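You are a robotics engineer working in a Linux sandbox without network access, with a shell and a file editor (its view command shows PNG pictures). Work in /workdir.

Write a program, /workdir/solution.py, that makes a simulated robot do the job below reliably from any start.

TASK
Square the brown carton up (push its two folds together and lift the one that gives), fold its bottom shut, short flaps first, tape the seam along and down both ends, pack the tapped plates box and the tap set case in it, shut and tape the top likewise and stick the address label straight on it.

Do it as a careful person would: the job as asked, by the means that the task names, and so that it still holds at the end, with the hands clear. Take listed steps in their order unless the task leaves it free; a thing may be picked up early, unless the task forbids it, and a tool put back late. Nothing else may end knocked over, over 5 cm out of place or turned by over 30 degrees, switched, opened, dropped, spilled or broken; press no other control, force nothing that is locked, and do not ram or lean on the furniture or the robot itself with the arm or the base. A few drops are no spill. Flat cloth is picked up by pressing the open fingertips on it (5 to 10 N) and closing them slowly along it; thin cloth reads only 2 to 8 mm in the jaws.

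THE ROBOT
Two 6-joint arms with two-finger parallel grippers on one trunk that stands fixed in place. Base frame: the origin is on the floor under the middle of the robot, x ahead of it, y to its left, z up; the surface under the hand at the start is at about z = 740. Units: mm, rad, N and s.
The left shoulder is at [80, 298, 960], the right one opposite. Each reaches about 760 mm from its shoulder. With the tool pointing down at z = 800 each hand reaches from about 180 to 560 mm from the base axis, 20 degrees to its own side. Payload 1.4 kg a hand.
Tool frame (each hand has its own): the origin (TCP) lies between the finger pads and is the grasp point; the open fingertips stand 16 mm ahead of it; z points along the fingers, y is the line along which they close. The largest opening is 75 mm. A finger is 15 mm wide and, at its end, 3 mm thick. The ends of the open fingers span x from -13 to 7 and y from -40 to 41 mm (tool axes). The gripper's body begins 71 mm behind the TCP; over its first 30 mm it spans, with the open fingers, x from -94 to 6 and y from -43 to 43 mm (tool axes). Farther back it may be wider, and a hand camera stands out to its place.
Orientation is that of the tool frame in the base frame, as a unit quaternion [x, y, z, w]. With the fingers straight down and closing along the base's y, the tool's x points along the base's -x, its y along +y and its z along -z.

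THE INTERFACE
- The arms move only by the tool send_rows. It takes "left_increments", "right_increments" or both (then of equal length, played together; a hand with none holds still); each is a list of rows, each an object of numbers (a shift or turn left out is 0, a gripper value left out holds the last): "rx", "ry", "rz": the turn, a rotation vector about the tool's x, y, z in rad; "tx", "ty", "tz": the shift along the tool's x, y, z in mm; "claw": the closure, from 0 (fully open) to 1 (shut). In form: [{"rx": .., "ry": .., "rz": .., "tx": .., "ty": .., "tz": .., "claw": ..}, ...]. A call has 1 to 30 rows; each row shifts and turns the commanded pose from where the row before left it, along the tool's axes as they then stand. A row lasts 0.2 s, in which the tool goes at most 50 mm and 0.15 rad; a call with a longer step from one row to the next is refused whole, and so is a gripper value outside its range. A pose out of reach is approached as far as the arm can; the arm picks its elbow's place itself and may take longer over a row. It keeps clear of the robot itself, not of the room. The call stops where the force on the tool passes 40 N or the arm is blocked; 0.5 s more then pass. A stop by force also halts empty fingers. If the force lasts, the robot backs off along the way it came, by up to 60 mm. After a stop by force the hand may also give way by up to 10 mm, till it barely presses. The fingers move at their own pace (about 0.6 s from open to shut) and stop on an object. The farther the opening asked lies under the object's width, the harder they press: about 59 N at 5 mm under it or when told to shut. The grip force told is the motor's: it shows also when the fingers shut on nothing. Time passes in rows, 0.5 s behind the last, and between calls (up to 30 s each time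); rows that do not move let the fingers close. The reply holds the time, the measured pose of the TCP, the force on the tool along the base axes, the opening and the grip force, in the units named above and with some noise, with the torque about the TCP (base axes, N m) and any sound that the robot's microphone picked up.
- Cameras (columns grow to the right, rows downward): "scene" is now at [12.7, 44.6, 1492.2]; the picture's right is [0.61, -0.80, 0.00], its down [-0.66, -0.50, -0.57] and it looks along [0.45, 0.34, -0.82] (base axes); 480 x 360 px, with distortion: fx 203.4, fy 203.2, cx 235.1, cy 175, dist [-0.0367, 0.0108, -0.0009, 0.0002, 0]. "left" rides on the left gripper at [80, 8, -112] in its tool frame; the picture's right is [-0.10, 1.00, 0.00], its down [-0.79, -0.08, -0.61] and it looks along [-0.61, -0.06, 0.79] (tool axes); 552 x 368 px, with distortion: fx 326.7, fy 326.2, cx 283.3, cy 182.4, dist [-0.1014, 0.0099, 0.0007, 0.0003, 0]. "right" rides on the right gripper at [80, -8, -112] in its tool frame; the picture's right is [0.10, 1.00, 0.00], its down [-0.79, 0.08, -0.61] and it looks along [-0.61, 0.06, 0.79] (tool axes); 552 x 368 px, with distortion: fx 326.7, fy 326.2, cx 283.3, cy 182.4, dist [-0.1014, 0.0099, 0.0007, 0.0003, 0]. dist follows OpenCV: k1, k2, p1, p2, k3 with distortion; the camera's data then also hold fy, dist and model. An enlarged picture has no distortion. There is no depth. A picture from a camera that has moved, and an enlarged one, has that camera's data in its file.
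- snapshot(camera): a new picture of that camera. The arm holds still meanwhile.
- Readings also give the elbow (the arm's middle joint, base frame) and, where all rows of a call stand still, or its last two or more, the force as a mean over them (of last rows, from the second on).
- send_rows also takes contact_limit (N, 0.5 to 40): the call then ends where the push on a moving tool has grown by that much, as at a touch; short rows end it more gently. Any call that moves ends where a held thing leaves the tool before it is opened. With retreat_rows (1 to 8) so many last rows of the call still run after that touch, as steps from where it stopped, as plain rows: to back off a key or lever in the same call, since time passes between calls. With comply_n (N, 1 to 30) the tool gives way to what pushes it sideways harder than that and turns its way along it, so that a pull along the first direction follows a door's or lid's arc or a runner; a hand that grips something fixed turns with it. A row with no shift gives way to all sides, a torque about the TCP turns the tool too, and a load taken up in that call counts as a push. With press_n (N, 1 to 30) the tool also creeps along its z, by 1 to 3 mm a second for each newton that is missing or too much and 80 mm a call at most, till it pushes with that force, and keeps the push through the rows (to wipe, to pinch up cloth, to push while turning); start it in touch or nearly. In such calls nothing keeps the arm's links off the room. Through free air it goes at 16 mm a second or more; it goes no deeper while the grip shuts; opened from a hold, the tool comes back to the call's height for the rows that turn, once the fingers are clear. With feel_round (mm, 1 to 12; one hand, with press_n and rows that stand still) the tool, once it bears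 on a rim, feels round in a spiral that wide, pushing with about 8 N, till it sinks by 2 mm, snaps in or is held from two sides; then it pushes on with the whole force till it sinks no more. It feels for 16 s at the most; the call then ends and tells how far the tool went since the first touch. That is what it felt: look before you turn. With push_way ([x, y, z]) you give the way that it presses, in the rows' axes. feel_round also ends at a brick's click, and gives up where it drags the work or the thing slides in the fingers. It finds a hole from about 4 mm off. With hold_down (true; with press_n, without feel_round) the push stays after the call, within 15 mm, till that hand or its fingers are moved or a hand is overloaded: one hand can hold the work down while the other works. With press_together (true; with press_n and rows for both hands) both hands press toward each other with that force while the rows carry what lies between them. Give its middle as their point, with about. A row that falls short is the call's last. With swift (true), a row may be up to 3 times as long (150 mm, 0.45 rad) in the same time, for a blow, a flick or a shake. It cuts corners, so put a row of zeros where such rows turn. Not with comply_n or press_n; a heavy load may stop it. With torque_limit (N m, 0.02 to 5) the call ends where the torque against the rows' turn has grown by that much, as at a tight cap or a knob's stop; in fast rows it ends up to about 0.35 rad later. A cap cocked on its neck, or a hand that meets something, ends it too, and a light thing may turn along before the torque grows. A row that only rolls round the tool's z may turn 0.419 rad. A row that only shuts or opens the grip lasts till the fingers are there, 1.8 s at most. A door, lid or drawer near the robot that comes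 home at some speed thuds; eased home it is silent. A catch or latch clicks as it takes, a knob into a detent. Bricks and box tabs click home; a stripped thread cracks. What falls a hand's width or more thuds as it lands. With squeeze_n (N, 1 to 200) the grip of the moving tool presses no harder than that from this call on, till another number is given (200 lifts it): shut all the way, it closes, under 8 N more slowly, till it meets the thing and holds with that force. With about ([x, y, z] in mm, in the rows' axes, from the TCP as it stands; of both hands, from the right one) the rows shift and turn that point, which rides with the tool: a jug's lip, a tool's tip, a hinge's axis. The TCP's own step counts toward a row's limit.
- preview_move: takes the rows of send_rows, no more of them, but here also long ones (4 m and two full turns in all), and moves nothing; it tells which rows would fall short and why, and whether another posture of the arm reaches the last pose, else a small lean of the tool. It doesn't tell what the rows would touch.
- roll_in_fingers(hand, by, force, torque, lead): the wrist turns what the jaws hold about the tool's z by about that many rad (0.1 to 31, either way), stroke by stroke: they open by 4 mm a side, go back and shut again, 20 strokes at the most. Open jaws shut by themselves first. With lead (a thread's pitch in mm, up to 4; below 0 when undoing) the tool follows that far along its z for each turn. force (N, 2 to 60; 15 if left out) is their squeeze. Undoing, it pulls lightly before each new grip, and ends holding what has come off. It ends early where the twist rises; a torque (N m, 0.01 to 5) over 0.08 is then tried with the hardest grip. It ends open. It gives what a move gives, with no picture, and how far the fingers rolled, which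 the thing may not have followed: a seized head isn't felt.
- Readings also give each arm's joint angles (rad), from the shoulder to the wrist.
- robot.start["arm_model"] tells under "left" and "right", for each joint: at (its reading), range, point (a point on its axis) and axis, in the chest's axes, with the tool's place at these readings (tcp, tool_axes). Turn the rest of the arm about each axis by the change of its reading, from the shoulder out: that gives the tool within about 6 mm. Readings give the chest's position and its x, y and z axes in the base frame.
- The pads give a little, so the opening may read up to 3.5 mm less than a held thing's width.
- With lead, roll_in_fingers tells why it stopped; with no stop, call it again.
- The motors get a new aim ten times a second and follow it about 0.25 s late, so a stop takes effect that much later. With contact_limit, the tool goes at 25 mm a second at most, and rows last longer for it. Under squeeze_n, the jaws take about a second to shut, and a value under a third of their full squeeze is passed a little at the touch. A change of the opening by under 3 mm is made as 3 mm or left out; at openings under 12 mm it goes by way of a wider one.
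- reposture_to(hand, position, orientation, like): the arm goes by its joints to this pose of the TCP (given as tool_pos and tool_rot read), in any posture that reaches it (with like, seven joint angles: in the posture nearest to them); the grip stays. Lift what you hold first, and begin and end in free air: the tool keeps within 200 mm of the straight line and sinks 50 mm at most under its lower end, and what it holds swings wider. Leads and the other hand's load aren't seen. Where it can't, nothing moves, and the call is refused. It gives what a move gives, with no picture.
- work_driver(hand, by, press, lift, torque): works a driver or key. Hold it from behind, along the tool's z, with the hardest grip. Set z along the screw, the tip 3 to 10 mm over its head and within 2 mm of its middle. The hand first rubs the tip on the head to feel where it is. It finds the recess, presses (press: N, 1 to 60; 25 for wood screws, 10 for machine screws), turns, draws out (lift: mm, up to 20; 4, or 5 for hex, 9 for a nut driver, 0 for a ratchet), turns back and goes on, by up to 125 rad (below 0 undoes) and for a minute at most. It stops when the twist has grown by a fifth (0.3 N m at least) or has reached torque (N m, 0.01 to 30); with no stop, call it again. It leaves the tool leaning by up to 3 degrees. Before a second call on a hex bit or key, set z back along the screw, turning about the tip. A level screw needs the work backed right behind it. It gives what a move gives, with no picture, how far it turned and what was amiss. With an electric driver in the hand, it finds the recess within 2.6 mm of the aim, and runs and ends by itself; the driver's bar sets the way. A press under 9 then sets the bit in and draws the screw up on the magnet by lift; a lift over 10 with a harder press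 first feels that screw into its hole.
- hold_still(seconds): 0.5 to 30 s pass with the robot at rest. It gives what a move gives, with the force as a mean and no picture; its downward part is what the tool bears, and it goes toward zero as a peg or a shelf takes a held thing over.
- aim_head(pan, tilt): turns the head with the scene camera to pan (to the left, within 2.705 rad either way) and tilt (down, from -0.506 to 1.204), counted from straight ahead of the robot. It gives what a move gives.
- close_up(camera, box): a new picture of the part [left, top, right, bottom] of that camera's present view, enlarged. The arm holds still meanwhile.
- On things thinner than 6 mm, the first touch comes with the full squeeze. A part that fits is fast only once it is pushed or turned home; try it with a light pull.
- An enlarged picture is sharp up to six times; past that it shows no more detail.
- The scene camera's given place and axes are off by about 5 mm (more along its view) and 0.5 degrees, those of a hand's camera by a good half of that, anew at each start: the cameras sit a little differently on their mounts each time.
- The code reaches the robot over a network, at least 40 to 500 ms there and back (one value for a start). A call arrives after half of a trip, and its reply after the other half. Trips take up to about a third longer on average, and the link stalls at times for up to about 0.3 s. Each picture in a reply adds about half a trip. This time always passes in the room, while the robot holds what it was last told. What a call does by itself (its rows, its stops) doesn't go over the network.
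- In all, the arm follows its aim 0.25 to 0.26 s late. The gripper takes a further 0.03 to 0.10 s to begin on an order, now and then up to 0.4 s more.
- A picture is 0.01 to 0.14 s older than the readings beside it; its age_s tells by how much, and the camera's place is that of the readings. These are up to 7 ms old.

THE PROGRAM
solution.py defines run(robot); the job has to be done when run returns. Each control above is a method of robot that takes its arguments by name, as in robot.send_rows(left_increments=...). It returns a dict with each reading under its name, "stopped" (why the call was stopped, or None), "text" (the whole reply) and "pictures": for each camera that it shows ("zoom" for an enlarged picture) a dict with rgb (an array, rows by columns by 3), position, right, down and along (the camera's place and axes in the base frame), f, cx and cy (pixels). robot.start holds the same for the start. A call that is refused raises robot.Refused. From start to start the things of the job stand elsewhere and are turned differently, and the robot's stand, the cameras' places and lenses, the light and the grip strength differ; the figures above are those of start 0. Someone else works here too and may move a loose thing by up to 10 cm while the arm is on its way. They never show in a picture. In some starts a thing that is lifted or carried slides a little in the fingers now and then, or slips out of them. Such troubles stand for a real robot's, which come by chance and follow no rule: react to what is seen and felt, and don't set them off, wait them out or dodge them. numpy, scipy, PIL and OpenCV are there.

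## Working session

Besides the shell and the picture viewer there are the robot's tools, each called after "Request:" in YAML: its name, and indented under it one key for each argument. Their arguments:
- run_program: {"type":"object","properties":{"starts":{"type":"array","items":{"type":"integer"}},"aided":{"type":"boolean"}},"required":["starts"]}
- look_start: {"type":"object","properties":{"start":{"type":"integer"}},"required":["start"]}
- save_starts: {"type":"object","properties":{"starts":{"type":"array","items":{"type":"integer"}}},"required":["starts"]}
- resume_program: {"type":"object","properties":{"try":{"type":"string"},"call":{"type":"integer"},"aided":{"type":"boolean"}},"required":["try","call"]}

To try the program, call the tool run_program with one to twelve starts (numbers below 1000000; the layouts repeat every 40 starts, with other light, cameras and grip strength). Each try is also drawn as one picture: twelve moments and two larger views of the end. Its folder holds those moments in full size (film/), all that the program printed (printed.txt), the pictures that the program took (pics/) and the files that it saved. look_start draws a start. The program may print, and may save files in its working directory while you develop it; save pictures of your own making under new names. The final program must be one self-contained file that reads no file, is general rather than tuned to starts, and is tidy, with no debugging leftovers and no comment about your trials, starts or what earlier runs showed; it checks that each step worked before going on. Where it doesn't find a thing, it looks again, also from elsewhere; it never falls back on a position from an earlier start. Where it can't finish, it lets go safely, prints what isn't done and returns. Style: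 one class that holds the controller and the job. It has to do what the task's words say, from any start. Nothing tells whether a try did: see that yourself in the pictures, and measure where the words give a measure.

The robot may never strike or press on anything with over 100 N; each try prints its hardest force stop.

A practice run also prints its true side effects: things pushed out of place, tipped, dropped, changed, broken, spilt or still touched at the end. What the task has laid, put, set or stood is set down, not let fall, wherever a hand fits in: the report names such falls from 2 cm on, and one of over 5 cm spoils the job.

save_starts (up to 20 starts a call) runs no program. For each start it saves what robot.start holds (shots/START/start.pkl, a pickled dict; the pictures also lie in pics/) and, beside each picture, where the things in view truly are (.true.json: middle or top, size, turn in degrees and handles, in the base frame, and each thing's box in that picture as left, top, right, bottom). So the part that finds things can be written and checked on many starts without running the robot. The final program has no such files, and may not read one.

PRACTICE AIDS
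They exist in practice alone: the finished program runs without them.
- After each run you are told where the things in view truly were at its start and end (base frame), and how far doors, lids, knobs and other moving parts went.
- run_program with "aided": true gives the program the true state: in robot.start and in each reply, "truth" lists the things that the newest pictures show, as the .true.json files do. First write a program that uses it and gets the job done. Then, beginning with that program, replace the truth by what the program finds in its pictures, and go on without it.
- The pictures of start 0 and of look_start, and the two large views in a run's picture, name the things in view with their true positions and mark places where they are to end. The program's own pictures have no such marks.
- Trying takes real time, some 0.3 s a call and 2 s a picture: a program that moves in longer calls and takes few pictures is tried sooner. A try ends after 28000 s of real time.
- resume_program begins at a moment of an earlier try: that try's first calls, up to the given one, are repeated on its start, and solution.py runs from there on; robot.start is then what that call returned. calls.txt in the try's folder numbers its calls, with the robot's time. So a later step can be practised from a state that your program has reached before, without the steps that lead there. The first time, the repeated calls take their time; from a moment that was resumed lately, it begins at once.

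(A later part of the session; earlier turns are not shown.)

Request:
run_program:
  starts: [10,11,12,13,14,15]
  aided: true

```text
start 10: the program ran to its end; ended at 1353 s after 610 calls; force stops 0; side effects: none; picture: runs/079_start10/film.png
truly, at the start (base frame, mm): brown carton middle [462.0, -60.0, 742.0], turned -90.0 degrees; tapped plates box middle [397.0, 123.0, 762.0], turned -177.0 degrees; brown carton inside top [422.0, -60.0, 813.0], turned -90.0 degrees; tap set case middle [545.0, 78.0, 754.0], turned 6.0 degrees; address label middle [622.0, 190.0, 815.0], turned -90.0 degrees; brown carton back bottom flap middle [381.0, -200.0, 751.0], turned to 0.0 degrees (shut 90.0, open 0.0); brown carton back wall middle [462.0, -200.0, 751.0], turned to 178.0 degrees (shut 90.0, open 0.0); brown carton front bottom flap middle [381.0, -60.0, 742.0], turned to 0.0 degrees (shut 90.0, open 0.0); brown carton left bottom flap middle [385.0, -30.0, 748.0], turned to 0.0 degrees (shut 90.0, open 0.0); brown carton left wall middle [462.0, -30.0, 748.0], turned to 2.0 degrees (shut 90.0, open 0.0); brown carton back top flap middle [543.0, -200.0, 751.0], turned to 0.0 degrees (shut 90.0, open 0.0); brown carton front top flap middle [543.0, -60.0, 742.0], turned to 0.0 degrees (shut 90.0, open 0.0); brown carton left top flap middle [539.0, -30.0, 748.0], turned to 0.0 degrees (shut 90.0, open 0.0); red tape gun middle [501.0, -426.0, 769.0], turned 10.0 degrees; thick washer middle [213.0, 451.0, 774.0], turned 0.0 degrees; leaflet middle [741.0, -130.0, 873.0], turned -90.0 degrees
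truly, at the end (base frame, mm): brown carton middle [448.0, 19.0, 787.0], turned -36.0 degrees; tapped plates box middle [373.0, -54.0, 769.0], turned 147.0 degrees; address label middle [426.0, -15.0, 835.0], turned -125.0 degrees
truly, parts that move: brown carton back bottom flap turns from 90 (shut) to 0 (open) degrees: 0 at the start, 0 to 90.4 on the way, 90 at the end; brown carton back wall turns from 90 (shut) to 0 (open) degrees: 178 at the start, 45 to 178 on the way, 92.7 at the end; brown carton front bottom flap turns from 90 (shut) to 0 (open) degrees: 0 at the start, 0 to 90.4 on the way, 90 at the end; brown carton left bottom flap turns from 90 (shut) to 0 (open) degrees: 0 at the start, -1.5 to 96.2 on the way, 89.7 at the end; brown carton left wall turns from 90 (shut) to 0 (open) degrees: 2 at the start, 2 to 135 on the way, 87.3 at the end; brown carton back top flap turns from 90 (shut) to 0 (open) degrees: 0 at the start, -2 to 90.4 on the way, 90.2 at the end; brown carton front top flap turns from 90 (shut) to 0 (open) degrees: 0 at the start, -1.4 to 90.4 on the way, 90.3 at the end; brown carton left top flap turns from 90 (shut) to 0 (open) degrees: 0 at the start, 0 to 98.6 on the way, 90 at the end
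DONE []

start 11: the program ran to its end; ended at 1824 s after 822 calls; force stops 0; side effects: none; picture: runs/079_start11/film.png
truly, at the start (base frame, mm): brown carton middle [349.0, -44.0, 742.0], turned -65.0 degrees; tapped plates box middle [333.0, 181.0, 762.0], turned -59.0 degrees; brown carton inside top [314.0, -61.0, 813.0], turned -65.0 degrees; tap set case middle [497.0, 253.0, 754.0], turned 60.0 degrees; address label middle [610.0, 261.0, 815.0], turned -83.0 degrees; brown carton front bottom flap middle [276.0, -79.0, 742.0], turned to 0.0 degrees (shut 90.0, open 0.0); brown carton left bottom flap middle [267.0, -50.0, 748.0], turned to 0.0 degrees (shut 90.0, open 0.0); brown carton left wall middle [337.0, -17.0, 748.0], turned to 2.0 degrees (shut 90.0, open 0.0); brown carton back bottom flap middle [336.0, -205.0, 751.0], turned to 0.0 degrees (shut 90.0, open 0.0); brown carton back wall middle [409.0, -170.0, 751.0], turned to 178.0 degrees (shut 90.0, open 0.0); brown carton left top flap middle [406.0, 16.0, 748.0], turned to 0.0 degrees (shut 90.0, open 0.0); brown carton front top flap middle [423.0, -9.0, 742.0], turned to 0.0 degrees (shut 90.0, open 0.0); brown carton back top flap middle [483.0, -136.0, 751.0], turned to 0.0 degrees (shut 90.0, open 0.0); label feeder middle [636.0, 264.0, 777.0], turned -83.0 degrees; leaflet middle [658.0, -51.0, 873.0], turned -89.0 degrees; red tape gun middle [445.0, -385.0, 769.0], turned 9.0 degrees
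truly, at the end (base frame, mm): brown carton middle [451.0, 7.0, 787.0], turned -39.0 degrees; tapped plates box middle [372.0, -54.0, 769.0], turned -42.0 degrees; address label middle [425.0, -25.0, 835.0], turned -129.0 degrees
truly, parts that move: brown carton front bottom flap turns from 90 (shut) to 0 (open) degrees: 0 at the start, 0 to 90.4 on the way, 90 at the end; brown carton left bottom flap turns from 90 (shut) to 0 (open) degrees: 0 at the start, -1.8 to 100.8 on the way, 89.7 at the end; brown carton left wall turns from 90 (shut) to 0 (open) degrees: 2 at the start, 2 to 135 on the way, 87.3 at the end; brown carton back bottom flap turns from 90 (shut) to 0 (open) degrees: 0 at the start, -0.1 to 90.4 on the way, 90 at the end; brown carton back wall turns from 90 (shut) to 0 (open) degrees: 178 at the start, 45 to 178 on the way, 92.7 at the end; brown carton left top flap turns from 90 (shut) to 0 (open) degrees: 0 at the start, 0 to 94.5 on the way, 89.9 at the end; brown carton front top flap turns from 90 (shut) to 0 (open) degrees: 0 at the start, -0.6 to 90.4 on the way, 90.3 at the end; brown carton back top flap turns from 90 (shut) to 0 (open) degrees: 0 at the start, -1 to 90.4 on the way, 90.3 at the end
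DONE ['8#499 the carton does not turn over']

start 12: the program ran to its end; ended at 1129 s after 595 calls; force stops 0; side effects: none; picture: runs/079_start12/film.png
truly, at the start (base frame, mm): brown carton middle [456.0, -53.0, 742.0], turned -97.0 degrees; tapped plates box middle [302.0, 198.0, 762.0], turned 4.0 degrees; brown carton inside top [416.0, -48.0, 813.0], turned -97.0 degrees; tap set case middle [518.0, 185.0, 754.0], turned -92.0 degrees; address label middle [650.0, 175.0, 815.0], turned -86.0 degrees; brown carton front bottom flap middle [375.0, -43.0, 742.0], turned to 0.0 degrees (shut 90.0, open 0.0); brown carton left bottom flap middle [382.0, -14.0, 748.0], turned to 0.0 degrees (shut 90.0, open 0.0); brown carton back bottom flap middle [358.0, -182.0, 751.0], turned to 0.0 degrees (shut 90.0, open 0.0); brown carton left wall middle [459.0, -23.0, 748.0], turned to 2.0 degrees (shut 90.0, open 0.0); brown carton back wall middle [439.0, -192.0, 751.0], turned to 178.0 degrees (shut 90.0, open 0.0); brown carton left top flap middle [536.0, -32.0, 748.0], turned to 0.0 degrees (shut 90.0, open 0.0); brown carton front top flap middle [536.0, -63.0, 742.0], turned to 0.0 degrees (shut 90.0, open 0.0); brown carton back top flap middle [520.0, -202.0, 751.0], turned to 0.0 degrees (shut 90.0, open 0.0); label feeder middle [676.0, 176.0, 777.0], turned -86.0 degrees; red tape gun middle [490.0, -380.0, 769.0], turned 0.0 degrees; knurled thumb nut middle [153.0, 508.0, 773.0], turned 0.0 degrees
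truly, at the end (base frame, mm): brown carton middle [449.0, 15.0, 787.0], turned -38.0 degrees; tapped plates box middle [366.0, -50.0, 769.0], turned -38.0 degrees; tap set case middle [403.0, 1.0, 761.0], turned 142.0 degrees; address label middle [650.0, 175.0, 815.0], turned -86.0 degrees
truly, parts that move: brown carton front bottom flap turns from 90 (shut) to 0 (open) degrees: 0 at the start, 0 to 90.4 on the way, 90 at the end; brown carton left bottom flap turns from 90 (shut) to 0 (open) degrees: 0 at the start, -0.2 to 100.3 on the way, 89.7 at the end; brown carton back bottom flap turns from 90 (shut) to 0 (open) degrees: 0 at the start, 0 to 90.4 on the way, 90 at the end; brown carton left wall turns from 90 (shut) to 0 (open) degrees: 2 at the start, 2 to 135 on the way, 87.9 at the end; brown carton back wall turns from 90 (shut) to 0 (open) degrees: 178 at the start, 45 to 178 on the way, 92.1 at the end; brown carton left top flap turns from 90 (shut) to 0 (open) degrees: 0 at the start, -1.4 to 97.6 on the way, 88.5 at the end; brown carton front top flap turns from 90 (shut) to 0 (open) degrees: 0 at the start, -1.2 to 90.4 on the way, 52.6 at the end; brown carton back top flap turns from 90 (shut) to 0 (open) degrees: 0 at the start, -3.3 to 90.4 on the way, 53.2 at the end
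FAILED tape the top ['2#157 a pose was out of reach', '7#350 stopped in row 7 (right hand): the held thing', '14#557 stopped in row 20 (right hand): the held thin', '14#571 a pose was out of reach', '14#582 a pose was out of reach']

start 13: the program ran to its end; ended at 521 s after 319 calls; force stops 3, the hardest at 52 N; side effects: none; picture: runs/079_start13/film.png
truly, at the start (base frame, mm): brown carton middle [425.0, -72.0, 742.0], turned -85.0 degrees; tapped plates box middle [343.0, 181.0, 762.0], turned 148.0 degrees; brown carton inside top [385.0, -76.0, 813.0], turned -85.0 degrees; tap set case middle [448.0, 189.0, 754.0], turned -93.0 degrees; address label middle [546.0, 237.0, 815.0], turned -91.0 degrees; brown carton front bottom flap middle [344.0, -80.0, 742.0], turned to 0.0 degrees (shut 90.0, open 0.0); brown carton left bottom flap middle [345.0, -49.0, 748.0], turned to 0.0 degrees (shut 90.0, open 0.0); brown carton back bottom flap middle [356.0, -219.0, 751.0], turned to 0.0 degrees (shut 90.0, open 0.0); brown carton left wall middle [422.0, -42.0, 748.0], turned to 2.0 degrees (shut 90.0, open 0.0); brown carton back wall middle [437.0, -212.0, 751.0], turned to 178.0 degrees (shut 90.0, open 0.0); label feeder middle [572.0, 237.0, 777.0], turned -91.0 degrees; brown carton left top flap middle [499.0, -36.0, 748.0], turned to 0.0 degrees (shut 90.0, open 0.0); brown carton front top flap middle [506.0, -65.0, 742.0], turned to 0.0 degrees (shut 90.0, open 0.0); brown carton back top flap middle [518.0, -205.0, 751.0], turned to 0.0 degrees (shut 90.0, open 0.0); knurled thumb nut middle [153.0, 508.0, 773.0], turned 0.0 degrees; red tape gun middle [481.0, -420.0, 769.0], turned 17.0 degrees
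truly, at the end (base frame, mm): brown carton middle [413.0, 59.0, 742.0], turned -90.0 degrees; tapped plates box middle [382.0, 414.0, 762.0], turned -180.0 degrees; brown carton inside top [374.0, 59.0, 814.0], turned -90.0 degrees; tap set case middle [381.0, 531.0, 754.0], turned -2.0 degrees; address label middle [546.0, 237.0, 815.0], turned -91.0 degrees
truly, parts that move: brown carton front bottom flap turns from 90 (shut) to 0 (open) degrees: 0 at the start, 0 to 0 on the way, -0 at the end; brown carton left bottom flap turns from 90 (shut) to 0 (open) degrees: 0 at the start, 0 to 0.4 on the way, 0.4 at the end; brown carton back bottom flap turns from 90 (shut) to 0 (open) degrees: 0 at the start, 0 to 0.1 on the way, 0.1 at the end; brown carton left wall turns from 90 (shut) to 0 (open) degrees: 2 at the start, 2 to 2 on the way, 2 at the end; brown carton back wall turns from 90 (shut) to 0 (open) degrees: 178 at the start, 178 to 178 on the way, 178 at the end; brown carton left top flap turns from 90 (shut) to 0 (open) degrees: 0 at the start, 0 to 0 on the way, 0 at the end; brown carton front top flap turns from 90 (shut) to 0 (open) degrees: 0 at the start, 0 to 0 on the way, 0 at the end; brown carton back top flap turns from 90 (shut) to 0 (open) degrees: 0 at the start, 0 to 0 on the way, 0 at the end
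FAILED square the carton ['2#142 stopped in row 6 (left hand): the force on th', '2#228 stopped in row 3 (left hand): the force on th', '2#307 stopped in row 12 (left hand): the force on t']

start 14: the program ran to its end; ended at 1586 s after 745 calls; force stops 0; side effects: none; picture: runs/079_start14/film.png
truly, at the start (base frame, mm): brown carton middle [462.0, -60.0, 742.0], turned -90.0 degrees; tapped plates box middle [384.0, 226.0, 762.0], turned 10.0 degrees; brown carton inside top [422.0, -60.0, 813.0], turned -90.0 degrees; tap set case middle [507.0, 114.0, 754.0], turned 71.0 degrees; address label middle [622.0, 190.0, 815.0], turned -90.0 degrees; brown carton front bottom flap middle [381.0, -60.0, 742.0], turned to 0.0 degrees (shut 90.0, open 0.0); brown carton left bottom flap middle [385.0, -30.0, 748.0], turned to 0.0 degrees (shut 90.0, open 0.0); brown carton back bottom flap middle [381.0, -200.0, 751.0], turned to 0.0 degrees (shut 90.0, open 0.0); brown carton left wall middle [462.0, -30.0, 748.0], turned to 2.0 degrees (shut 90.0, open 0.0); brown carton back wall middle [462.0, -200.0, 751.0], turned to 178.0 degrees (shut 90.0, open 0.0); brown carton left top flap middle [539.0, -30.0, 748.0], turned to 0.0 degrees (shut 90.0, open 0.0); brown carton front top flap middle [543.0, -60.0, 742.0], turned to 0.0 degrees (shut 90.0, open 0.0); brown carton back top flap middle [543.0, -200.0, 751.0], turned to 0.0 degrees (shut 90.0, open 0.0); thick washer middle [213.0, 451.0, 774.0], turned 0.0 degrees; label feeder middle [648.0, 190.0, 777.0], turned -90.0 degrees; red tape gun middle [501.0, -426.0, 769.0], turned 10.0 degrees
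truly, at the end (base frame, mm): brown carton middle [452.0, 14.0, 787.0], turned -37.0 degrees; tapped plates box middle [376.0, -55.0, 769.0], turned -35.0 degrees; address label middle [426.0, -21.0, 836.0], turned -126.0 degrees
truly, parts that move: brown carton front bottom flap turns from 90 (shut) to 0 (open) degrees: 0 at the start, 0 to 90.4 on the way, 90 at the end; brown carton left bottom flap turns from 90 (shut) to 0 (open) degrees: 0 at the start, -1 to 100.5 on the way, 89.7 at the end; brown carton back bottom flap turns from 90 (shut) to 0 (open) degrees: 0 at the start, 0 to 90.4 on the way, 90 at the end; brown carton left wall turns from 90 (shut) to 0 (open) degrees: 2 at the start, 2 to 135 on the way, 87.9 at the end; brown carton back wall turns from 90 (shut) to 0 (open) degrees: 178 at the start, 45 to 178 on the way, 92.1 at the end; brown carton left top flap turns from 90 (shut) to 0 (open) degrees: 0 at the start, 0 to 97.8 on the way, 90 at the end; brown carton front top flap turns from 90 (shut) to 0 (open) degrees: 0 at the start, -0.9 to 90.4 on the way, 90.3 at the end; brown carton back top flap turns from 90 (shut) to 0 (open) degrees: 0 at the start, -1 to 90.5 on the way, 90.3 at the end
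DONE ['8#419 the carton is not to be seen']

start 15: the program ran to its end; ended at 1301 s after 623 calls; force stops 0; side effects: none; picture: runs/079_start15/film.png
truly, at the start (base frame, mm): brown carton middle [490.0, -61.0, 742.0], turned -82.0 degrees; tapped plates box middle [375.0, 273.0, 762.0], turned 103.0 degrees; brown carton inside top [451.0, -66.0, 813.0], turned -82.0 degrees; tap set case middle [520.0, 302.0, 754.0], turned -92.0 degrees; address label middle [681.0, 176.0, 815.0], turned -97.0 degrees; brown carton front bottom flap middle [410.0, -73.0, 742.0], turned to 0.0 degrees (shut 90.0, open 0.0); brown carton left bottom flap middle [409.0, -42.0, 748.0], turned to 0.0 degrees (shut 90.0, open 0.0); brown carton back bottom flap middle [430.0, -211.0, 751.0], turned to 0.0 degrees (shut 90.0, open 0.0); brown carton left wall middle [486.0, -31.0, 748.0], turned to 2.0 degrees (shut 90.0, open 0.0); brown carton back wall middle [511.0, -199.0, 751.0], turned to 178.0 degrees (shut 90.0, open 0.0); thick washer middle [213.0, 451.0, 774.0], turned 0.0 degrees; brown carton left top flap middle [562.0, -19.0, 748.0], turned to 0.0 degrees (shut 90.0, open 0.0); brown carton front top flap middle [571.0, -49.0, 742.0], turned to 0.0 degrees (shut 90.0, open 0.0); knurled thumb nut middle [213.0, 508.0, 773.0], turned 0.0 degrees; brown carton back top flap middle [591.0, -187.0, 751.0], turned to 0.0 degrees (shut 90.0, open 0.0); red tape gun middle [470.0, -397.0, 769.0], turned 7.0 degrees
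truly, at the end (base frame, mm): brown carton middle [455.0, 21.0, 787.0], turned -36.0 degrees; tapped plates box middle [378.0, -48.0, 769.0], turned 145.0 degrees; address label middle [429.0, -15.0, 835.0], turned -125.0 degrees
truly, parts that move: brown carton front bottom flap turns from 90 (shut) to 0 (open) degrees: 0 at the start, 0 to 90.4 on the way, 90 at the end; brown carton left bottom flap turns from 90 (shut) to 0 (open) degrees: 0 at the start, -0.8 to 100.5 on the way, 89.7 at the end; brown carton back bottom flap turns from 90 (shut) to 0 (open) degrees: 0 at the start, 0 to 90.4 on the way, 90 at the end; brown carton left wall turns from 90 (shut) to 0 (open) degrees: 2 at the start, 2 to 135 on the way, 87.3 at the end; brown carton back wall turns from 90 (shut) to 0 (open) degrees: 178 at the start, 45 to 178 on the way, 92.7 at the end; brown carton left top flap turns from 90 (shut) to 0 (open) degrees: 0 at the start, -0.1 to 97.8 on the way, 90 at the end; brown carton front top flap turns from 90 (shut) to 0 (open) degrees: 0 at the start, -1 to 90.4 on the way, 90.3 at the end; brown carton back top flap turns from 90 (shut) to 0 (open) degrees: 0 at the start, -1.7 to 90.4 on the way, 90.2 at the end
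DONE []
```

```bash
cd /workdir && cat prog/10_geometry.py prog/15_poses.py
```

```text
"""Squares a flat carton up, tapes its bottom, packs two items, tapes its top and labels it.

Lengths are in mm, forces in N, joint angles in rad and all other angles in degrees.
A pose is a 4 x 4 matrix; a solid is a list of boxes, each a pose with its three half sizes.
"""
import itertools

import cv2
import numpy as np
from scipy.ndimage import (binary_dilation, binary_erosion, binary_fill_holes, binary_opening,
                           distance_transform_edt, map_coordinates)
from scipy.optimize import least_squares
from scipy.spatial.distance import cdist
from scipy.spatial.transform import Rotation

L, R = 'left', 'right'
SIDE = {L: 1, R: -1}
OTHER = {L: R, R: L}
TABLE = 740.0
AHEAD, LEFT, UP = np.eye(3)
CORNERS = np.array(list(itertools.product((-1, 1), repeat=3)))
EDGES = np.argwhere(np.triu(CORNERS @ CORNERS.T == 1))


# Geometry

def vec(*parts):
    return np.array(parts, float)


def norm(v):
    return np.linalg.norm(v, axis=-1)


def cross(a, b):
    return a[..., (1, 2, 0)] * b[..., (2, 0, 1)] - a[..., (2, 0, 1)] * b[..., (1, 2, 0)]


def unit(v):
    return np.asarray(v, float) / norm(v)


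def sin(angle):
    return np.sin(np.radians(angle))


def cos(angle):
    return np.cos(np.radians(angle))


def bearing(v):
    return np.degrees(np.arctan2(v[1], v[0]))


def wrapped(angle, period=360):
    return (angle + period / 2) % period - period / 2


def rx(angle):
    c, s = cos(angle), sin(angle)
    return np.array([[1, 0, 0], [0, c, -s], [0, s, c]])


def ry(angle):
    c, s = cos(angle), sin(angle)
    return np.array([[c, 0, s], [0, 1, 0], [-s, 0, c]])


def rz(angle):
    c, s = cos(angle), sin(angle)
    return np.array([[c, -s, 0], [s, c, 0], [0, 0, 1]])


def turn(degrees):
    return cv2.Rodrigues(np.radians(degrees))[0]


def rotvec(rot):
    return Rotation.from_matrix(rot[:3, :3]).as_rotvec()


def pose(place=(0, 0, 0), rot=np.eye(3)):
    T = np.eye(4)
    T[:3, 3], T[:3, :3] = place, rot
    return T


def nudge(shift_and_turn):
    return pose(shift_and_turn[:3], turn(shift_and_turn[3:]))


def inv(T):
    return pose(-T[:3, :3].T @ T[:3, 3], T[:3, :3].T)


def at(T, points):
    return np.asarray(points, float) @ T[:3, :3].T + T[:3, 3]


def shifted(T, by):
    return pose(T[:3, 3] + by, T[:3, :3])


def between(A, B, part):
    return pose(A[:3, 3] + part * (B[:3, 3] - A[:3, 3]), A[:3, :3] @ turn(np.degrees(rotvec(inv(A) @ B)) * part))


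def axes(z, x):
    """Tool orientation with the fingers along z and the camera's side toward x."""
    z = unit(z)
    x = unit(x - np.dot(x, z) * z)
    return np.column_stack([x, cross(z, x), z])


def placed(T, solid):
    return [(T @ B, half) for B, half in solid]


def corners(solid):
    return np.array([at(B, CORNERS * half) for B, half in solid])


def balls_of(solid, step=20):
    """Points all through a solid, as balls without a radius."""
    grids = [at(B, list(itertools.product(*[np.linspace(-h, h, 2 + int(2 * h / step)) for h in half])))
             for B, half in solid]
    return np.pad(np.vstack(grids), ((0, 0), (0, 1)))


def gap(balls, solid):
    """The least distance of balls (x, y, z, radius) from a solid; below 0 where they reach into it."""
    frames, halves = np.array([B for B, _ in solid]), np.array([half for _, half in solid])
    out = abs((balls[:, :3] - frames[:, None, :3, 3]) @ frames[:, :3, :3]) - halves[:, None]
    return (norm(np.maximum(out, 0)) + np.minimum(out.max(-1), 0) - balls[:, 3]).min()


# The arms

JOINT_LOW = vec(-2.58, -1.535, 0.035, -1.535, -1.535, -2.059)
JOINT_HIGH = vec(2.58, 2.059, 3.054, 1.535, 1.535, 2.059)
UPPER_ARM, FOREARM, FOREARM_BEND = 264.0, np.hypot(245.0, 60.0), np.arctan2(60.0, 245.0)
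STIFFNESS = vec(250, 250, 250, 14, 13, 9) * 1000  # of the motors, N mm a rad
SAG = np.radians(vec(0, 0.04, 0.04, 0.35, 0.35, 0)) / 1000  # of the links behind the motors, rad a N mm
TIP, CAMERA = vec(0, 0, 15), vec(80, 0, -112)
OPEN_TIPS = np.array([(6.7, -39, 16), (6.7, 39, 16)])


def base(hand):
    return vec(60, 300 * SIDE[hand], 960)


def arm_points(hand, q):
    """Shoulder, elbow, the wrist's pitch and yaw joints, and the tool's pose."""
    d = np.degrees(q)
    M = rz(d[0])
    shoulder = base(hand) + 20 * M[:, 0]
    M = M @ ry(d[1])
    elbow = shoulder + UPPER_ARM * M[:, 2]
    M = M @ ry(d[2] - 90)
    pitch = elbow + M @ vec(245, 0, 60)
    M = M @ ry(d[3])
    yaw = pitch + 74 * M[:, 0]
    M = M @ rz(d[4]) @ rx(d[5])
    return shoulder, elbow, pitch, yaw, pose(yaw + M @ vec(166.3, 0, -44), M @ ry(90))


def fk(hand, q):
    return arm_points(hand, q)[4]


def ik(hand, T):
    """Joint angles for a tool pose; out of reach, the elbow is straight."""
    wrist = at(T, (-44, 0, -166.3)) - base(hand)
    q0 = np.arctan2(wrist[1], wrist[0])
    M = rz(-np.degrees(q0)) @ T[:3, :3] @ ry(-90)
    slope = np.arctan2(-M[2, 0], M[0, 0])
    r, z = np.hypot(wrist[0], wrist[1]) - 20 - 74 * np.cos(slope), wrist[2] + 74 * np.sin(slope)
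    bend = np.arccos(np.clip((r * r + z * z - UPPER_ARM ** 2 - FOREARM ** 2) / (2 * UPPER_ARM * FOREARM), -1, 1))
    q1 = np.arctan2(r, z) - np.arctan2(FOREARM * np.sin(bend), UPPER_ARM + FOREARM * np.cos(bend))
    q2 = bend + FOREARM_BEND
    return vec(q0, q1, q2, slope - q1 - q2 + np.pi / 2, np.arcsin(np.clip(M[1, 0], -1, 1)),
               np.arctan2(-M[1, 2], M[1, 1]))


def torques(hand, q, point, force):
    """Joint torques with which the arm puts a force on the world at a point."""
    shoulder, elbow, pitch, yaw, T = arm_points(hand, q)
    side = vec(-np.sin(q[0]), np.cos(q[0]), 0)
    origins = np.array([base(hand), shoulder, elbow, pitch, yaw, yaw])
    joints = np.array([UP, side, side, side, cross(unit(yaw - pitch), side), T[:3, 2]])
    return (joints * cross(point - origins, force)).sum(1)


def sag(hand, q):
    """How far each link hangs behind its motor under the arm's own weight."""
    arm = 14 * (2 * UPPER_ARM * np.sin(q[1]) + FOREARM * np.sin(q[1] + q[2] - FOREARM_BEND))
    return SAG * (torques(hand, q, at(fk(hand, q), (-42, 0, -123)), UP * 14) - arm * np.eye(6)[1])


def loaded(hand, T, *loads):
    """The command under which the soft arm stands at T while it exerts the loads (point, force)."""
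    q = ik(hand, T)
    return fk(hand, q + sum(torques(hand, q, point, force) for point, force in loads) * (1 / STIFFNESS + SAG))


def tip_pose(point, rot, tip=TIP):
    return pose(point - rot @ tip, rot)


def eased(hand, T, tip=TIP):
    """The pose, leant outward about a fingertip as far as the arm needs to reach it in comfort."""
    point = at(T, tip)
    side = unit(cross(point - base(hand), UP))
    for lean in range(60):
        leant = tip_pose(point, turn(side * lean) @ T[:3, :3], tip)
        q = ik(hand, leant)
        if q[2] > 0.7 and q[3] < 1.42:
            break
    return leant


FINGER = np.array([(x, y, z, 0)
                   for z, back, thick in ((15, -5, 2), (0, -17, 4.5), (-13, -28, 7), (-28, -42, 15),
                                          (-42, -55, 22), (-56, -97, 30))
                   for x in np.linspace(back, 7, 2 + (7 - back) // 24) for y in (0, thick)])
PALM = np.array([(x, y, -84, 15) for x in (-81, -56, -32, -7) for y in (-31, 0, 31)]
                + [(-44, 0, z, 30) for z in (-115, -135, -155)] + [(-85, 0, -108, 14)]
                + [(x, 0, -125, 5) for x in range(-5, 75, 12)] + [(87, 0, -122, 19)])
RAIL = [(pose((-44, 0, -80)), vec(52, 46, 12))]


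def arm_balls(hand, q, opening):
    """The arm and its hand as balls, the fingers first."""
    shoulder, elbow, pitch, yaw, T = arm_points(hand, q)
    finger = FINGER + (0, opening / 2, 0, 0)
    tool = np.vstack([finger, finger * (1, -1, 1, 1), PALM])
    tool[:, :3] = at(T, tool[:, :3])
    side = vec(-np.sin(q[0]), np.cos(q[0]), 0)
    back = cross(unit(yaw - pitch), side)
    links = ([(*(yaw + back * k), 37) for k in (0, 30, 55)] + [(*(pitch + side * k), 33) for k in (-15, 15)]
             + [(*((pitch + yaw) / 2 + back * 30), 30)]
             + [(*point, 36) for point in np.linspace(elbow, pitch, 8)]
             + [(*point, 42) for point in np.linspace(shoulder, elbow, 7)[2:]])
    return np.vstack([tool, links])


# The things. Each has a state that begins with x, y and yaw.

ROBOT = [(pose((0, 0, 600)), vec(148, 400, 293)), (pose((-110, 0, 1200)), vec(110, 110, 400))]
TABLE_TOP = [(pose((500, 0, TABLE - 50)), vec(600, 1200, 50))]
ITEMS = {'tap set case': vec(125, 50, 28), 'tapped plates box': vec(100, 52, 45)}
ITEM_WEIGHT = 1.5
LABEL, LABEL_LEVEL = vec(114, 76, 0.2), 815.0
LEAFLET_LEAN = 31
HALF_LENGTH, HALF_WIDTH, LONG_HINGE, SHORT_HINGE, FLAP, CARD = 102, 72, 46, 42, 70, 3.6
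HALF_FLAT = 172
LONG_REST = 53  # the fold to which a long flap springs back
# The carton's state goes on with its roll about its length (0 standing), its shear (88 when flat) and
# the folds of the flaps at the end that is up when it stands, and at the other.
ROLL, SHEAR, UPPER, LOWER = 3, 4, slice(5, 9), slice(9, 13)
FAR_LONG, NEAR_LONG, LEFT_SHORT, RIGHT_SHORT = range(4)


def form(roll=0, shear=0, upper=0, lower=0):
    return np.r_[roll, shear, np.ones(4) * upper, np.ones(4) * lower]


def on_table(state, height=0.0):
    return pose((state[0], state[1], TABLE + height), rz(state[2]))


def carton_frame(state):
    """The middle of the walls, with x across the carton, y along it and z toward its upper end."""
    lying = max(HALF_WIDTH * cos(state[SHEAR]), 4.5) + CARD / 2
    standing = LONG_HINGE + max(FLAP * cos(state[LOWER][0]), CARD / 2)
    return on_table(state, lying if state[ROLL] else standing) @ pose(rot=ry(state[ROLL]))


def walls(shear):
    """For each wall its pose in the carton's frame, with x outward, its half length and its half height."""
    length, width = vec(HALF_LENGTH, HALF_WIDTH) - 2 * (1 - cos(shear))
    across = vec(max(width * cos(shear), 4.5), width * sin(shear), 0)
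    return [(pose(across), length, LONG_HINGE), (pose(-across, rz(180)), length, LONG_HINGE),
            (pose(LEFT * length, rz(90 + shear)), width, SHORT_HINGE),
            (pose(-LEFT * length, rz(270 + shear)), width, SHORT_HINGE)]


def hinge(state, flap):
    """The middle of an upper flap's crease, with x out of the carton."""
    wall, _, height = walls(state[SHEAR])[flap]
    return carton_frame(state) @ wall @ pose(UP * height)


def carton_solid(state):
    solid = []
    for (wall, half, height), upper, lower in zip(walls(state[SHEAR]), state[UPPER], state[LOWER]):
        solid.append((wall, vec(CARD / 2, half, height)))
        for end, fold in ((1, upper), (-1, lower)):
            flap = wall @ pose(UP * end * height, ry(-end * fold)) @ pose(UP * end * FLAP / 2)
            solid.append((flap, vec(CARD / 2, half - 3, FLAP / 2)))
    return placed(carton_frame(state), solid)


# The gun's frame lies in its roller, with x along the handle and y toward the side of the roll.
ROLLER, TAPE_ROLL, GUN_MIDDLE, GUN_WEIGHT = 12, vec(-109, 58, 0), vec(-120, 48, 0), 4.0
GUN_HANDLE = [(pose((-235, 33, 0)), vec(64, 11, 15))]
GUN_HUB = [(pose(TAPE_ROLL + UP * 25, rz(angle)), vec(35, 9.4, 0.5)) for angle in range(0, 180, 30)]
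GUN_HEAD = ([(pose(), vec(12, 12, 27)), (pose((-40, 25, 0)), vec(32, 22, 28))]
            + [(pose(TAPE_ROLL, rz(angle)), vec(54, 22, 27)) for angle in range(0, 180, 45)])


def gun_frame(state):
    """For the gun lying on the table; its state gives the middle of the roll."""
    return on_table(state, 29) @ pose(-TAPE_ROLL)


def leaflet_frame(state):
    """The middle of the sheet, with z out of its face; its state gives the middle of its foot."""
    return on_table(state, 3) @ pose(rot=ry(LEAFLET_LEAN - 90)) @ pose((150, 0, 0))


def shape(name, state):
    """The part of a thing that is known by its colour."""
    if name == 'carton':
        return carton_solid(state)
    if name == 'gun':
        return placed(gun_frame(state), GUN_HANDLE + GUN_HUB)
    if name == 'label':
        return [(on_table(state, LABEL_LEVEL - TABLE), LABEL / 2)]
    if name == 'leaflet':
        return [(leaflet_frame(state), vec(148.5, 210, 1))]
    return [(on_table(state, ITEMS[name][2] / 2), ITEMS[name] / 2)]


def bulk(name, state):
    """The room that a thing takes, with its feeder or stand."""
    if name == 'gun':
        return placed(gun_frame(state), GUN_HANDLE + GUN_HEAD)
    if name == 'label':
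        return shape(name, state) + [(on_table(state) @ pose((26, 0, 37)), vec(59, 60, 37))]
    if name == 'leaflet':
        return [(leaflet_frame(state) @ pose((0, 0, -40)), vec(150, 210, 41))]
    return shape(name, state)



def frame(name, state):
    return gun_frame(state) if name == 'gun' else shape(name, state)[0][0]


LOADS = {name: balls_of(solid, 30)[:, :3] for name, solid in [
    ('gun', GUN_HANDLE + GUN_HEAD), ('label', [(pose(), LABEL / 2)]),
    *((name, [(pose(), size / 2)]) for name, size in ITEMS.items())]}


# How the hands meet the things

PACKED = {'tap set case': (30, 14), 'tapped plates box': (-28, -17)}  # place across the carton, lean of the hand
GRIP_WIDTH = {'gun': 22, **{name: size[1] for name, size in ITEMS.items()}}


def item_grip(name, end, offset, pitch=0):
    """The tool's pose in an item's frame, off its middle and pitched toward the camera's side."""
    height = ITEMS[name][2]
    point = vec(offset, 0, height / 2 - min(height / 2 - 1, 20))
    return pose(rot=rz(end)) @ tip_pose(point, axes((-sin(pitch), 0, -cos(pitch)), AHEAD))


def in_carton(state, name, lift=0):
    """An item's frame over its place in the carton, tilted so that the hand clears the flaps."""
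    (across, lean), (_, half_width, half_height) = PACKED[name], ITEMS[name] / 2
    height = 8 + half_height * cos(lean) + half_width * abs(sin(lean))
    return on_table(state, height + lift) @ pose((across, 27, 0), ry(-lean) @ rz(90))


def gun_grip(along, pitch, end):
    """The tool's pose in the gun's frame; at the end 180 the camera's side is toward the roller."""
    return pose((along - 235, 33, -3), axes((sin(pitch), 0, -cos(pitch)), -AHEAD) @ rz(end))


CARRYING_GRIPS = [gun_grip(35, pitch, 0) for pitch in (0, 15)]
TAPING_GRIP = gun_grip(42, 28, 180)


def lid(state):
    """The middle of the standing carton's upper face, with y along the seam."""
    return carton_frame(state) @ pose(UP * (LONG_HINGE + CARD / 2))


def gun_on(state, along, height, slope):
    """The gun's frame in the plane of the seam; its handle rises at a slope toward the end where the tape ends."""
    return lid(state) @ pose((0, along, height), axes(-AHEAD, vec(0, -cos(slope), -sin(slope))))


def seam_hold(state, height, force=0):
    """The left hand's open fingertips on both long flaps."""
    T = eased(L, lid(state) @ tip_pose(vec(0, 55, height), axes((0, -0.5, -0.87), LEFT)))
    return loaded(L, T, (at(T, TIP), -UP * force))


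def side_hold(state, back, force=0):
    """The left hand's open fingertips on the far long flap, out of the gun's way."""
    T = lid(state) @ tip_pose(vec(53, 30, 1), rz(17) @ axes((-sin(33), 0, -cos(33)), UP), vec(-4, 0, 15 + back))
    return loaded(L, T, (at(T, TIP), -UP * force))


def end_outlook(state):
    """The pose from which the right hand's camera sees the end that is turned away from the robot."""
    eye = vec(-160, -185, 125)
    return lid(state) @ tip_pose(eye, axes(vec(0, -HALF_LENGTH, -30) - eye, UP) @ rz(150) @ ry(22), CAMERA)


def label_grip(pitch):
    """The tool's pose in the label's frame, with the fingers above and below its near edge."""
    return tip_pose(vec(14 - LABEL[0] / 2, 0, 0), axes((cos(pitch), 0, -sin(pitch)), -LEFT))


def label_place(state):
    """The label's frame on the carton: lengthwise on one half of the top, as the leaflet shows it."""
    return lid(state) @ pose((26, 0, 0), rz(-90))


def laying(state, angle, back=0):
    """The left hand with the label, which rises at an angle from its far edge on the carton."""
    return label_place(state) @ pose((99 - 99 * cos(angle) - back, 0, 4 + 99 * sin(angle))) @ label_grip(26)


def dabbing(state, along, across=0, height=0, force=0):
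    """The right hand's shut fingertips on the label."""
    T = eased(R, label_place(state) @ tip_pose(vec(along, across, height + 4), axes((-0.3, 0.4, -0.87), -LEFT)))
    return loaded(R, T, (at(T, TIP), -UP * force))


def edge_holds(state, station, spare, heights):
    """Shut fingertips on the table at both folds of the flat carton, to slide it."""
    return {hand: eased(hand, on_table(state) @ tip_pose(vec(station, side * (HALF_FLAT + spare), height),
                                                         axes((0, -0.1 * side, -1), -AHEAD)))
            for (hand, side), height in zip(SIDE.items(), np.ones(2) * heights)}


def fold_holds(state, angle=0, radius=120, back=0, height=0):
    """Shut fingertips at the lying carton's folds: the left one a stop, the right one raising its wall."""
    C = on_table(state, height) @ pose((-10, (HALF_WIDTH - 2) * sin(state[SHEAR]), 0))
    point = vec(0, -HALF_LENGTH - radius * cos(angle), radius * sin(angle))
    return {L: C @ tip_pose(vec(0, HALF_LENGTH + 5 + back, 2), axes((0, -sin(52), -cos(52)), -AHEAD)),
            R: eased(R, C @ tip_pose(point, axes((0, 0.3 - angle / 900, -1), -AHEAD)))}


def fold_squeeze(state, height, tilt, force):
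    """The right hand pushing along the flat carton, which is tilted up about its left fold."""
    along = rz(state[2]) @ (0, cos(tilt), -sin(tilt))
    point = at(on_table(state, height), (-10, HALF_FLAT + 3, 0)) - along * (2 * HALF_FLAT + 2)
    return loaded(R, eased(R, tip_pose(point, rz(state[2]) @ axes((0, 0.3, -1), -AHEAD))), (point, along * force))


def wall_pinch(point, yaw, spare=0, force=0):
    """Shut fingertips on both end walls, to slide the carton. The right one is higher, which keeps it square."""
    poses = {}
    for hand, side in SIDE.items():
        inward = rz(yaw) @ LEFT * -side
        tip = point - inward * (HALF_LENGTH + 1.5 + spare) - UP * side * 5
        rot = axes((0, -side * sin(50), -cos(50)), -AHEAD)
        rot = rz(0.65 * yaw) @ rot if yaw * side > 0 else rot @ rz(yaw / 2)
        corner = vec(6 * np.clip(rot[:, 0] @ inward * 10, -1, 1), 0, 15)
        poses[hand] = loaded(hand, eased(hand, tip_pose(tip, rot, corner)), (tip, inward * force))
    return poses


def wall_grip(point, yaw, roll, spare=0, force=0):
    """Shut fingertips nearly square to both end walls, where their pads grip; rolled about the line between them."""
    poses = {}
    for hand, side in SIDE.items():
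        inward = rz(yaw) @ LEFT * -side
        tip = point - inward * (HALF_LENGTH + 3 + spare) - UP * side * 3
        arm = bearing(tip - inward * 178 + AHEAD * 40 - base(hand))
        heading = side * max(side * yaw, side * arm - 1)
        rot = rz(heading) @ axes((0, -side * sin(79), -cos(79)), -AHEAD) @ rz(-side * roll)
        poses[hand] = loaded(hand, tip_pose(tip, rot), (tip, inward * force))
    return poses


def facing(x, y):
    """The x, y and yaw of a carton that both hands can grip so at a place."""
    return vec(x, y, bearing((x - base(L)[0], y)))


def across_hinge(hand, H, tilt, lean):
    """Orientation of fingers that close across a hinge, tilted outward and leant back toward their arm."""
    along = H[:3, 1] * np.sign(H[:3, 1] @ {L: (0.25, -1, 0), R: (1, 0.4, 0)}[hand])
    return axes((-H[:3, 0] * sin(tilt) - UP * cos(tilt)) * cos(lean) + along * sin(lean), -along)


def flap_pinch(hand, H, height, out=0):
    """Fingers astride a standing flap."""
    return eased(hand, tip_pose(at(H, (out, 0, height)), across_hinge(hand, H, 0, 24)))


def short_pinches(state, hands, height):
    return {hand: flap_pinch(hand, hinge(state, {L: LEFT_SHORT, R: RIGHT_SHORT}[hand]), height) for hand in hands}


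def flap_point(H, angle):
    """The point of a flap's outer face that is pushed, and the way of the push."""
    flap = H @ pose(rot=ry(-angle))
    return at(flap, (CARD / 2, 0, np.interp(angle, (40, 90), (55, 45)))), -flap[:3, 0]


def on_flap(hand, H, angle, opening=70, tilt=28, lean=0, force=0):
    """The inner one of two open fingers on a flap's outer face."""
    point, way = flap_point(H, angle)
    rot = across_hinge(hand, H, tilt, lean)
    tip = vec(0, -np.sign(rot[:, 1] @ H[:3, 0]) * (opening / 2 + 2), 15)
    return loaded(hand, eased(hand, tip_pose(point, rot, tip), tip), (point, way * force))


def astride(H, angle, opening):
    """The left hand astride the far long flap, with its inner finger on the short flap of a hinge."""
    rot = H[:3, :3] @ axes((-sin(8), 0, -cos(8)), AHEAD)
    return tip_pose(flap_point(H, angle)[0], rot, (-3, -opening / 2, 15))


def together(poses):
    return {hand: [pair[hand] for pair in poses] for hand in poses[0]}
```

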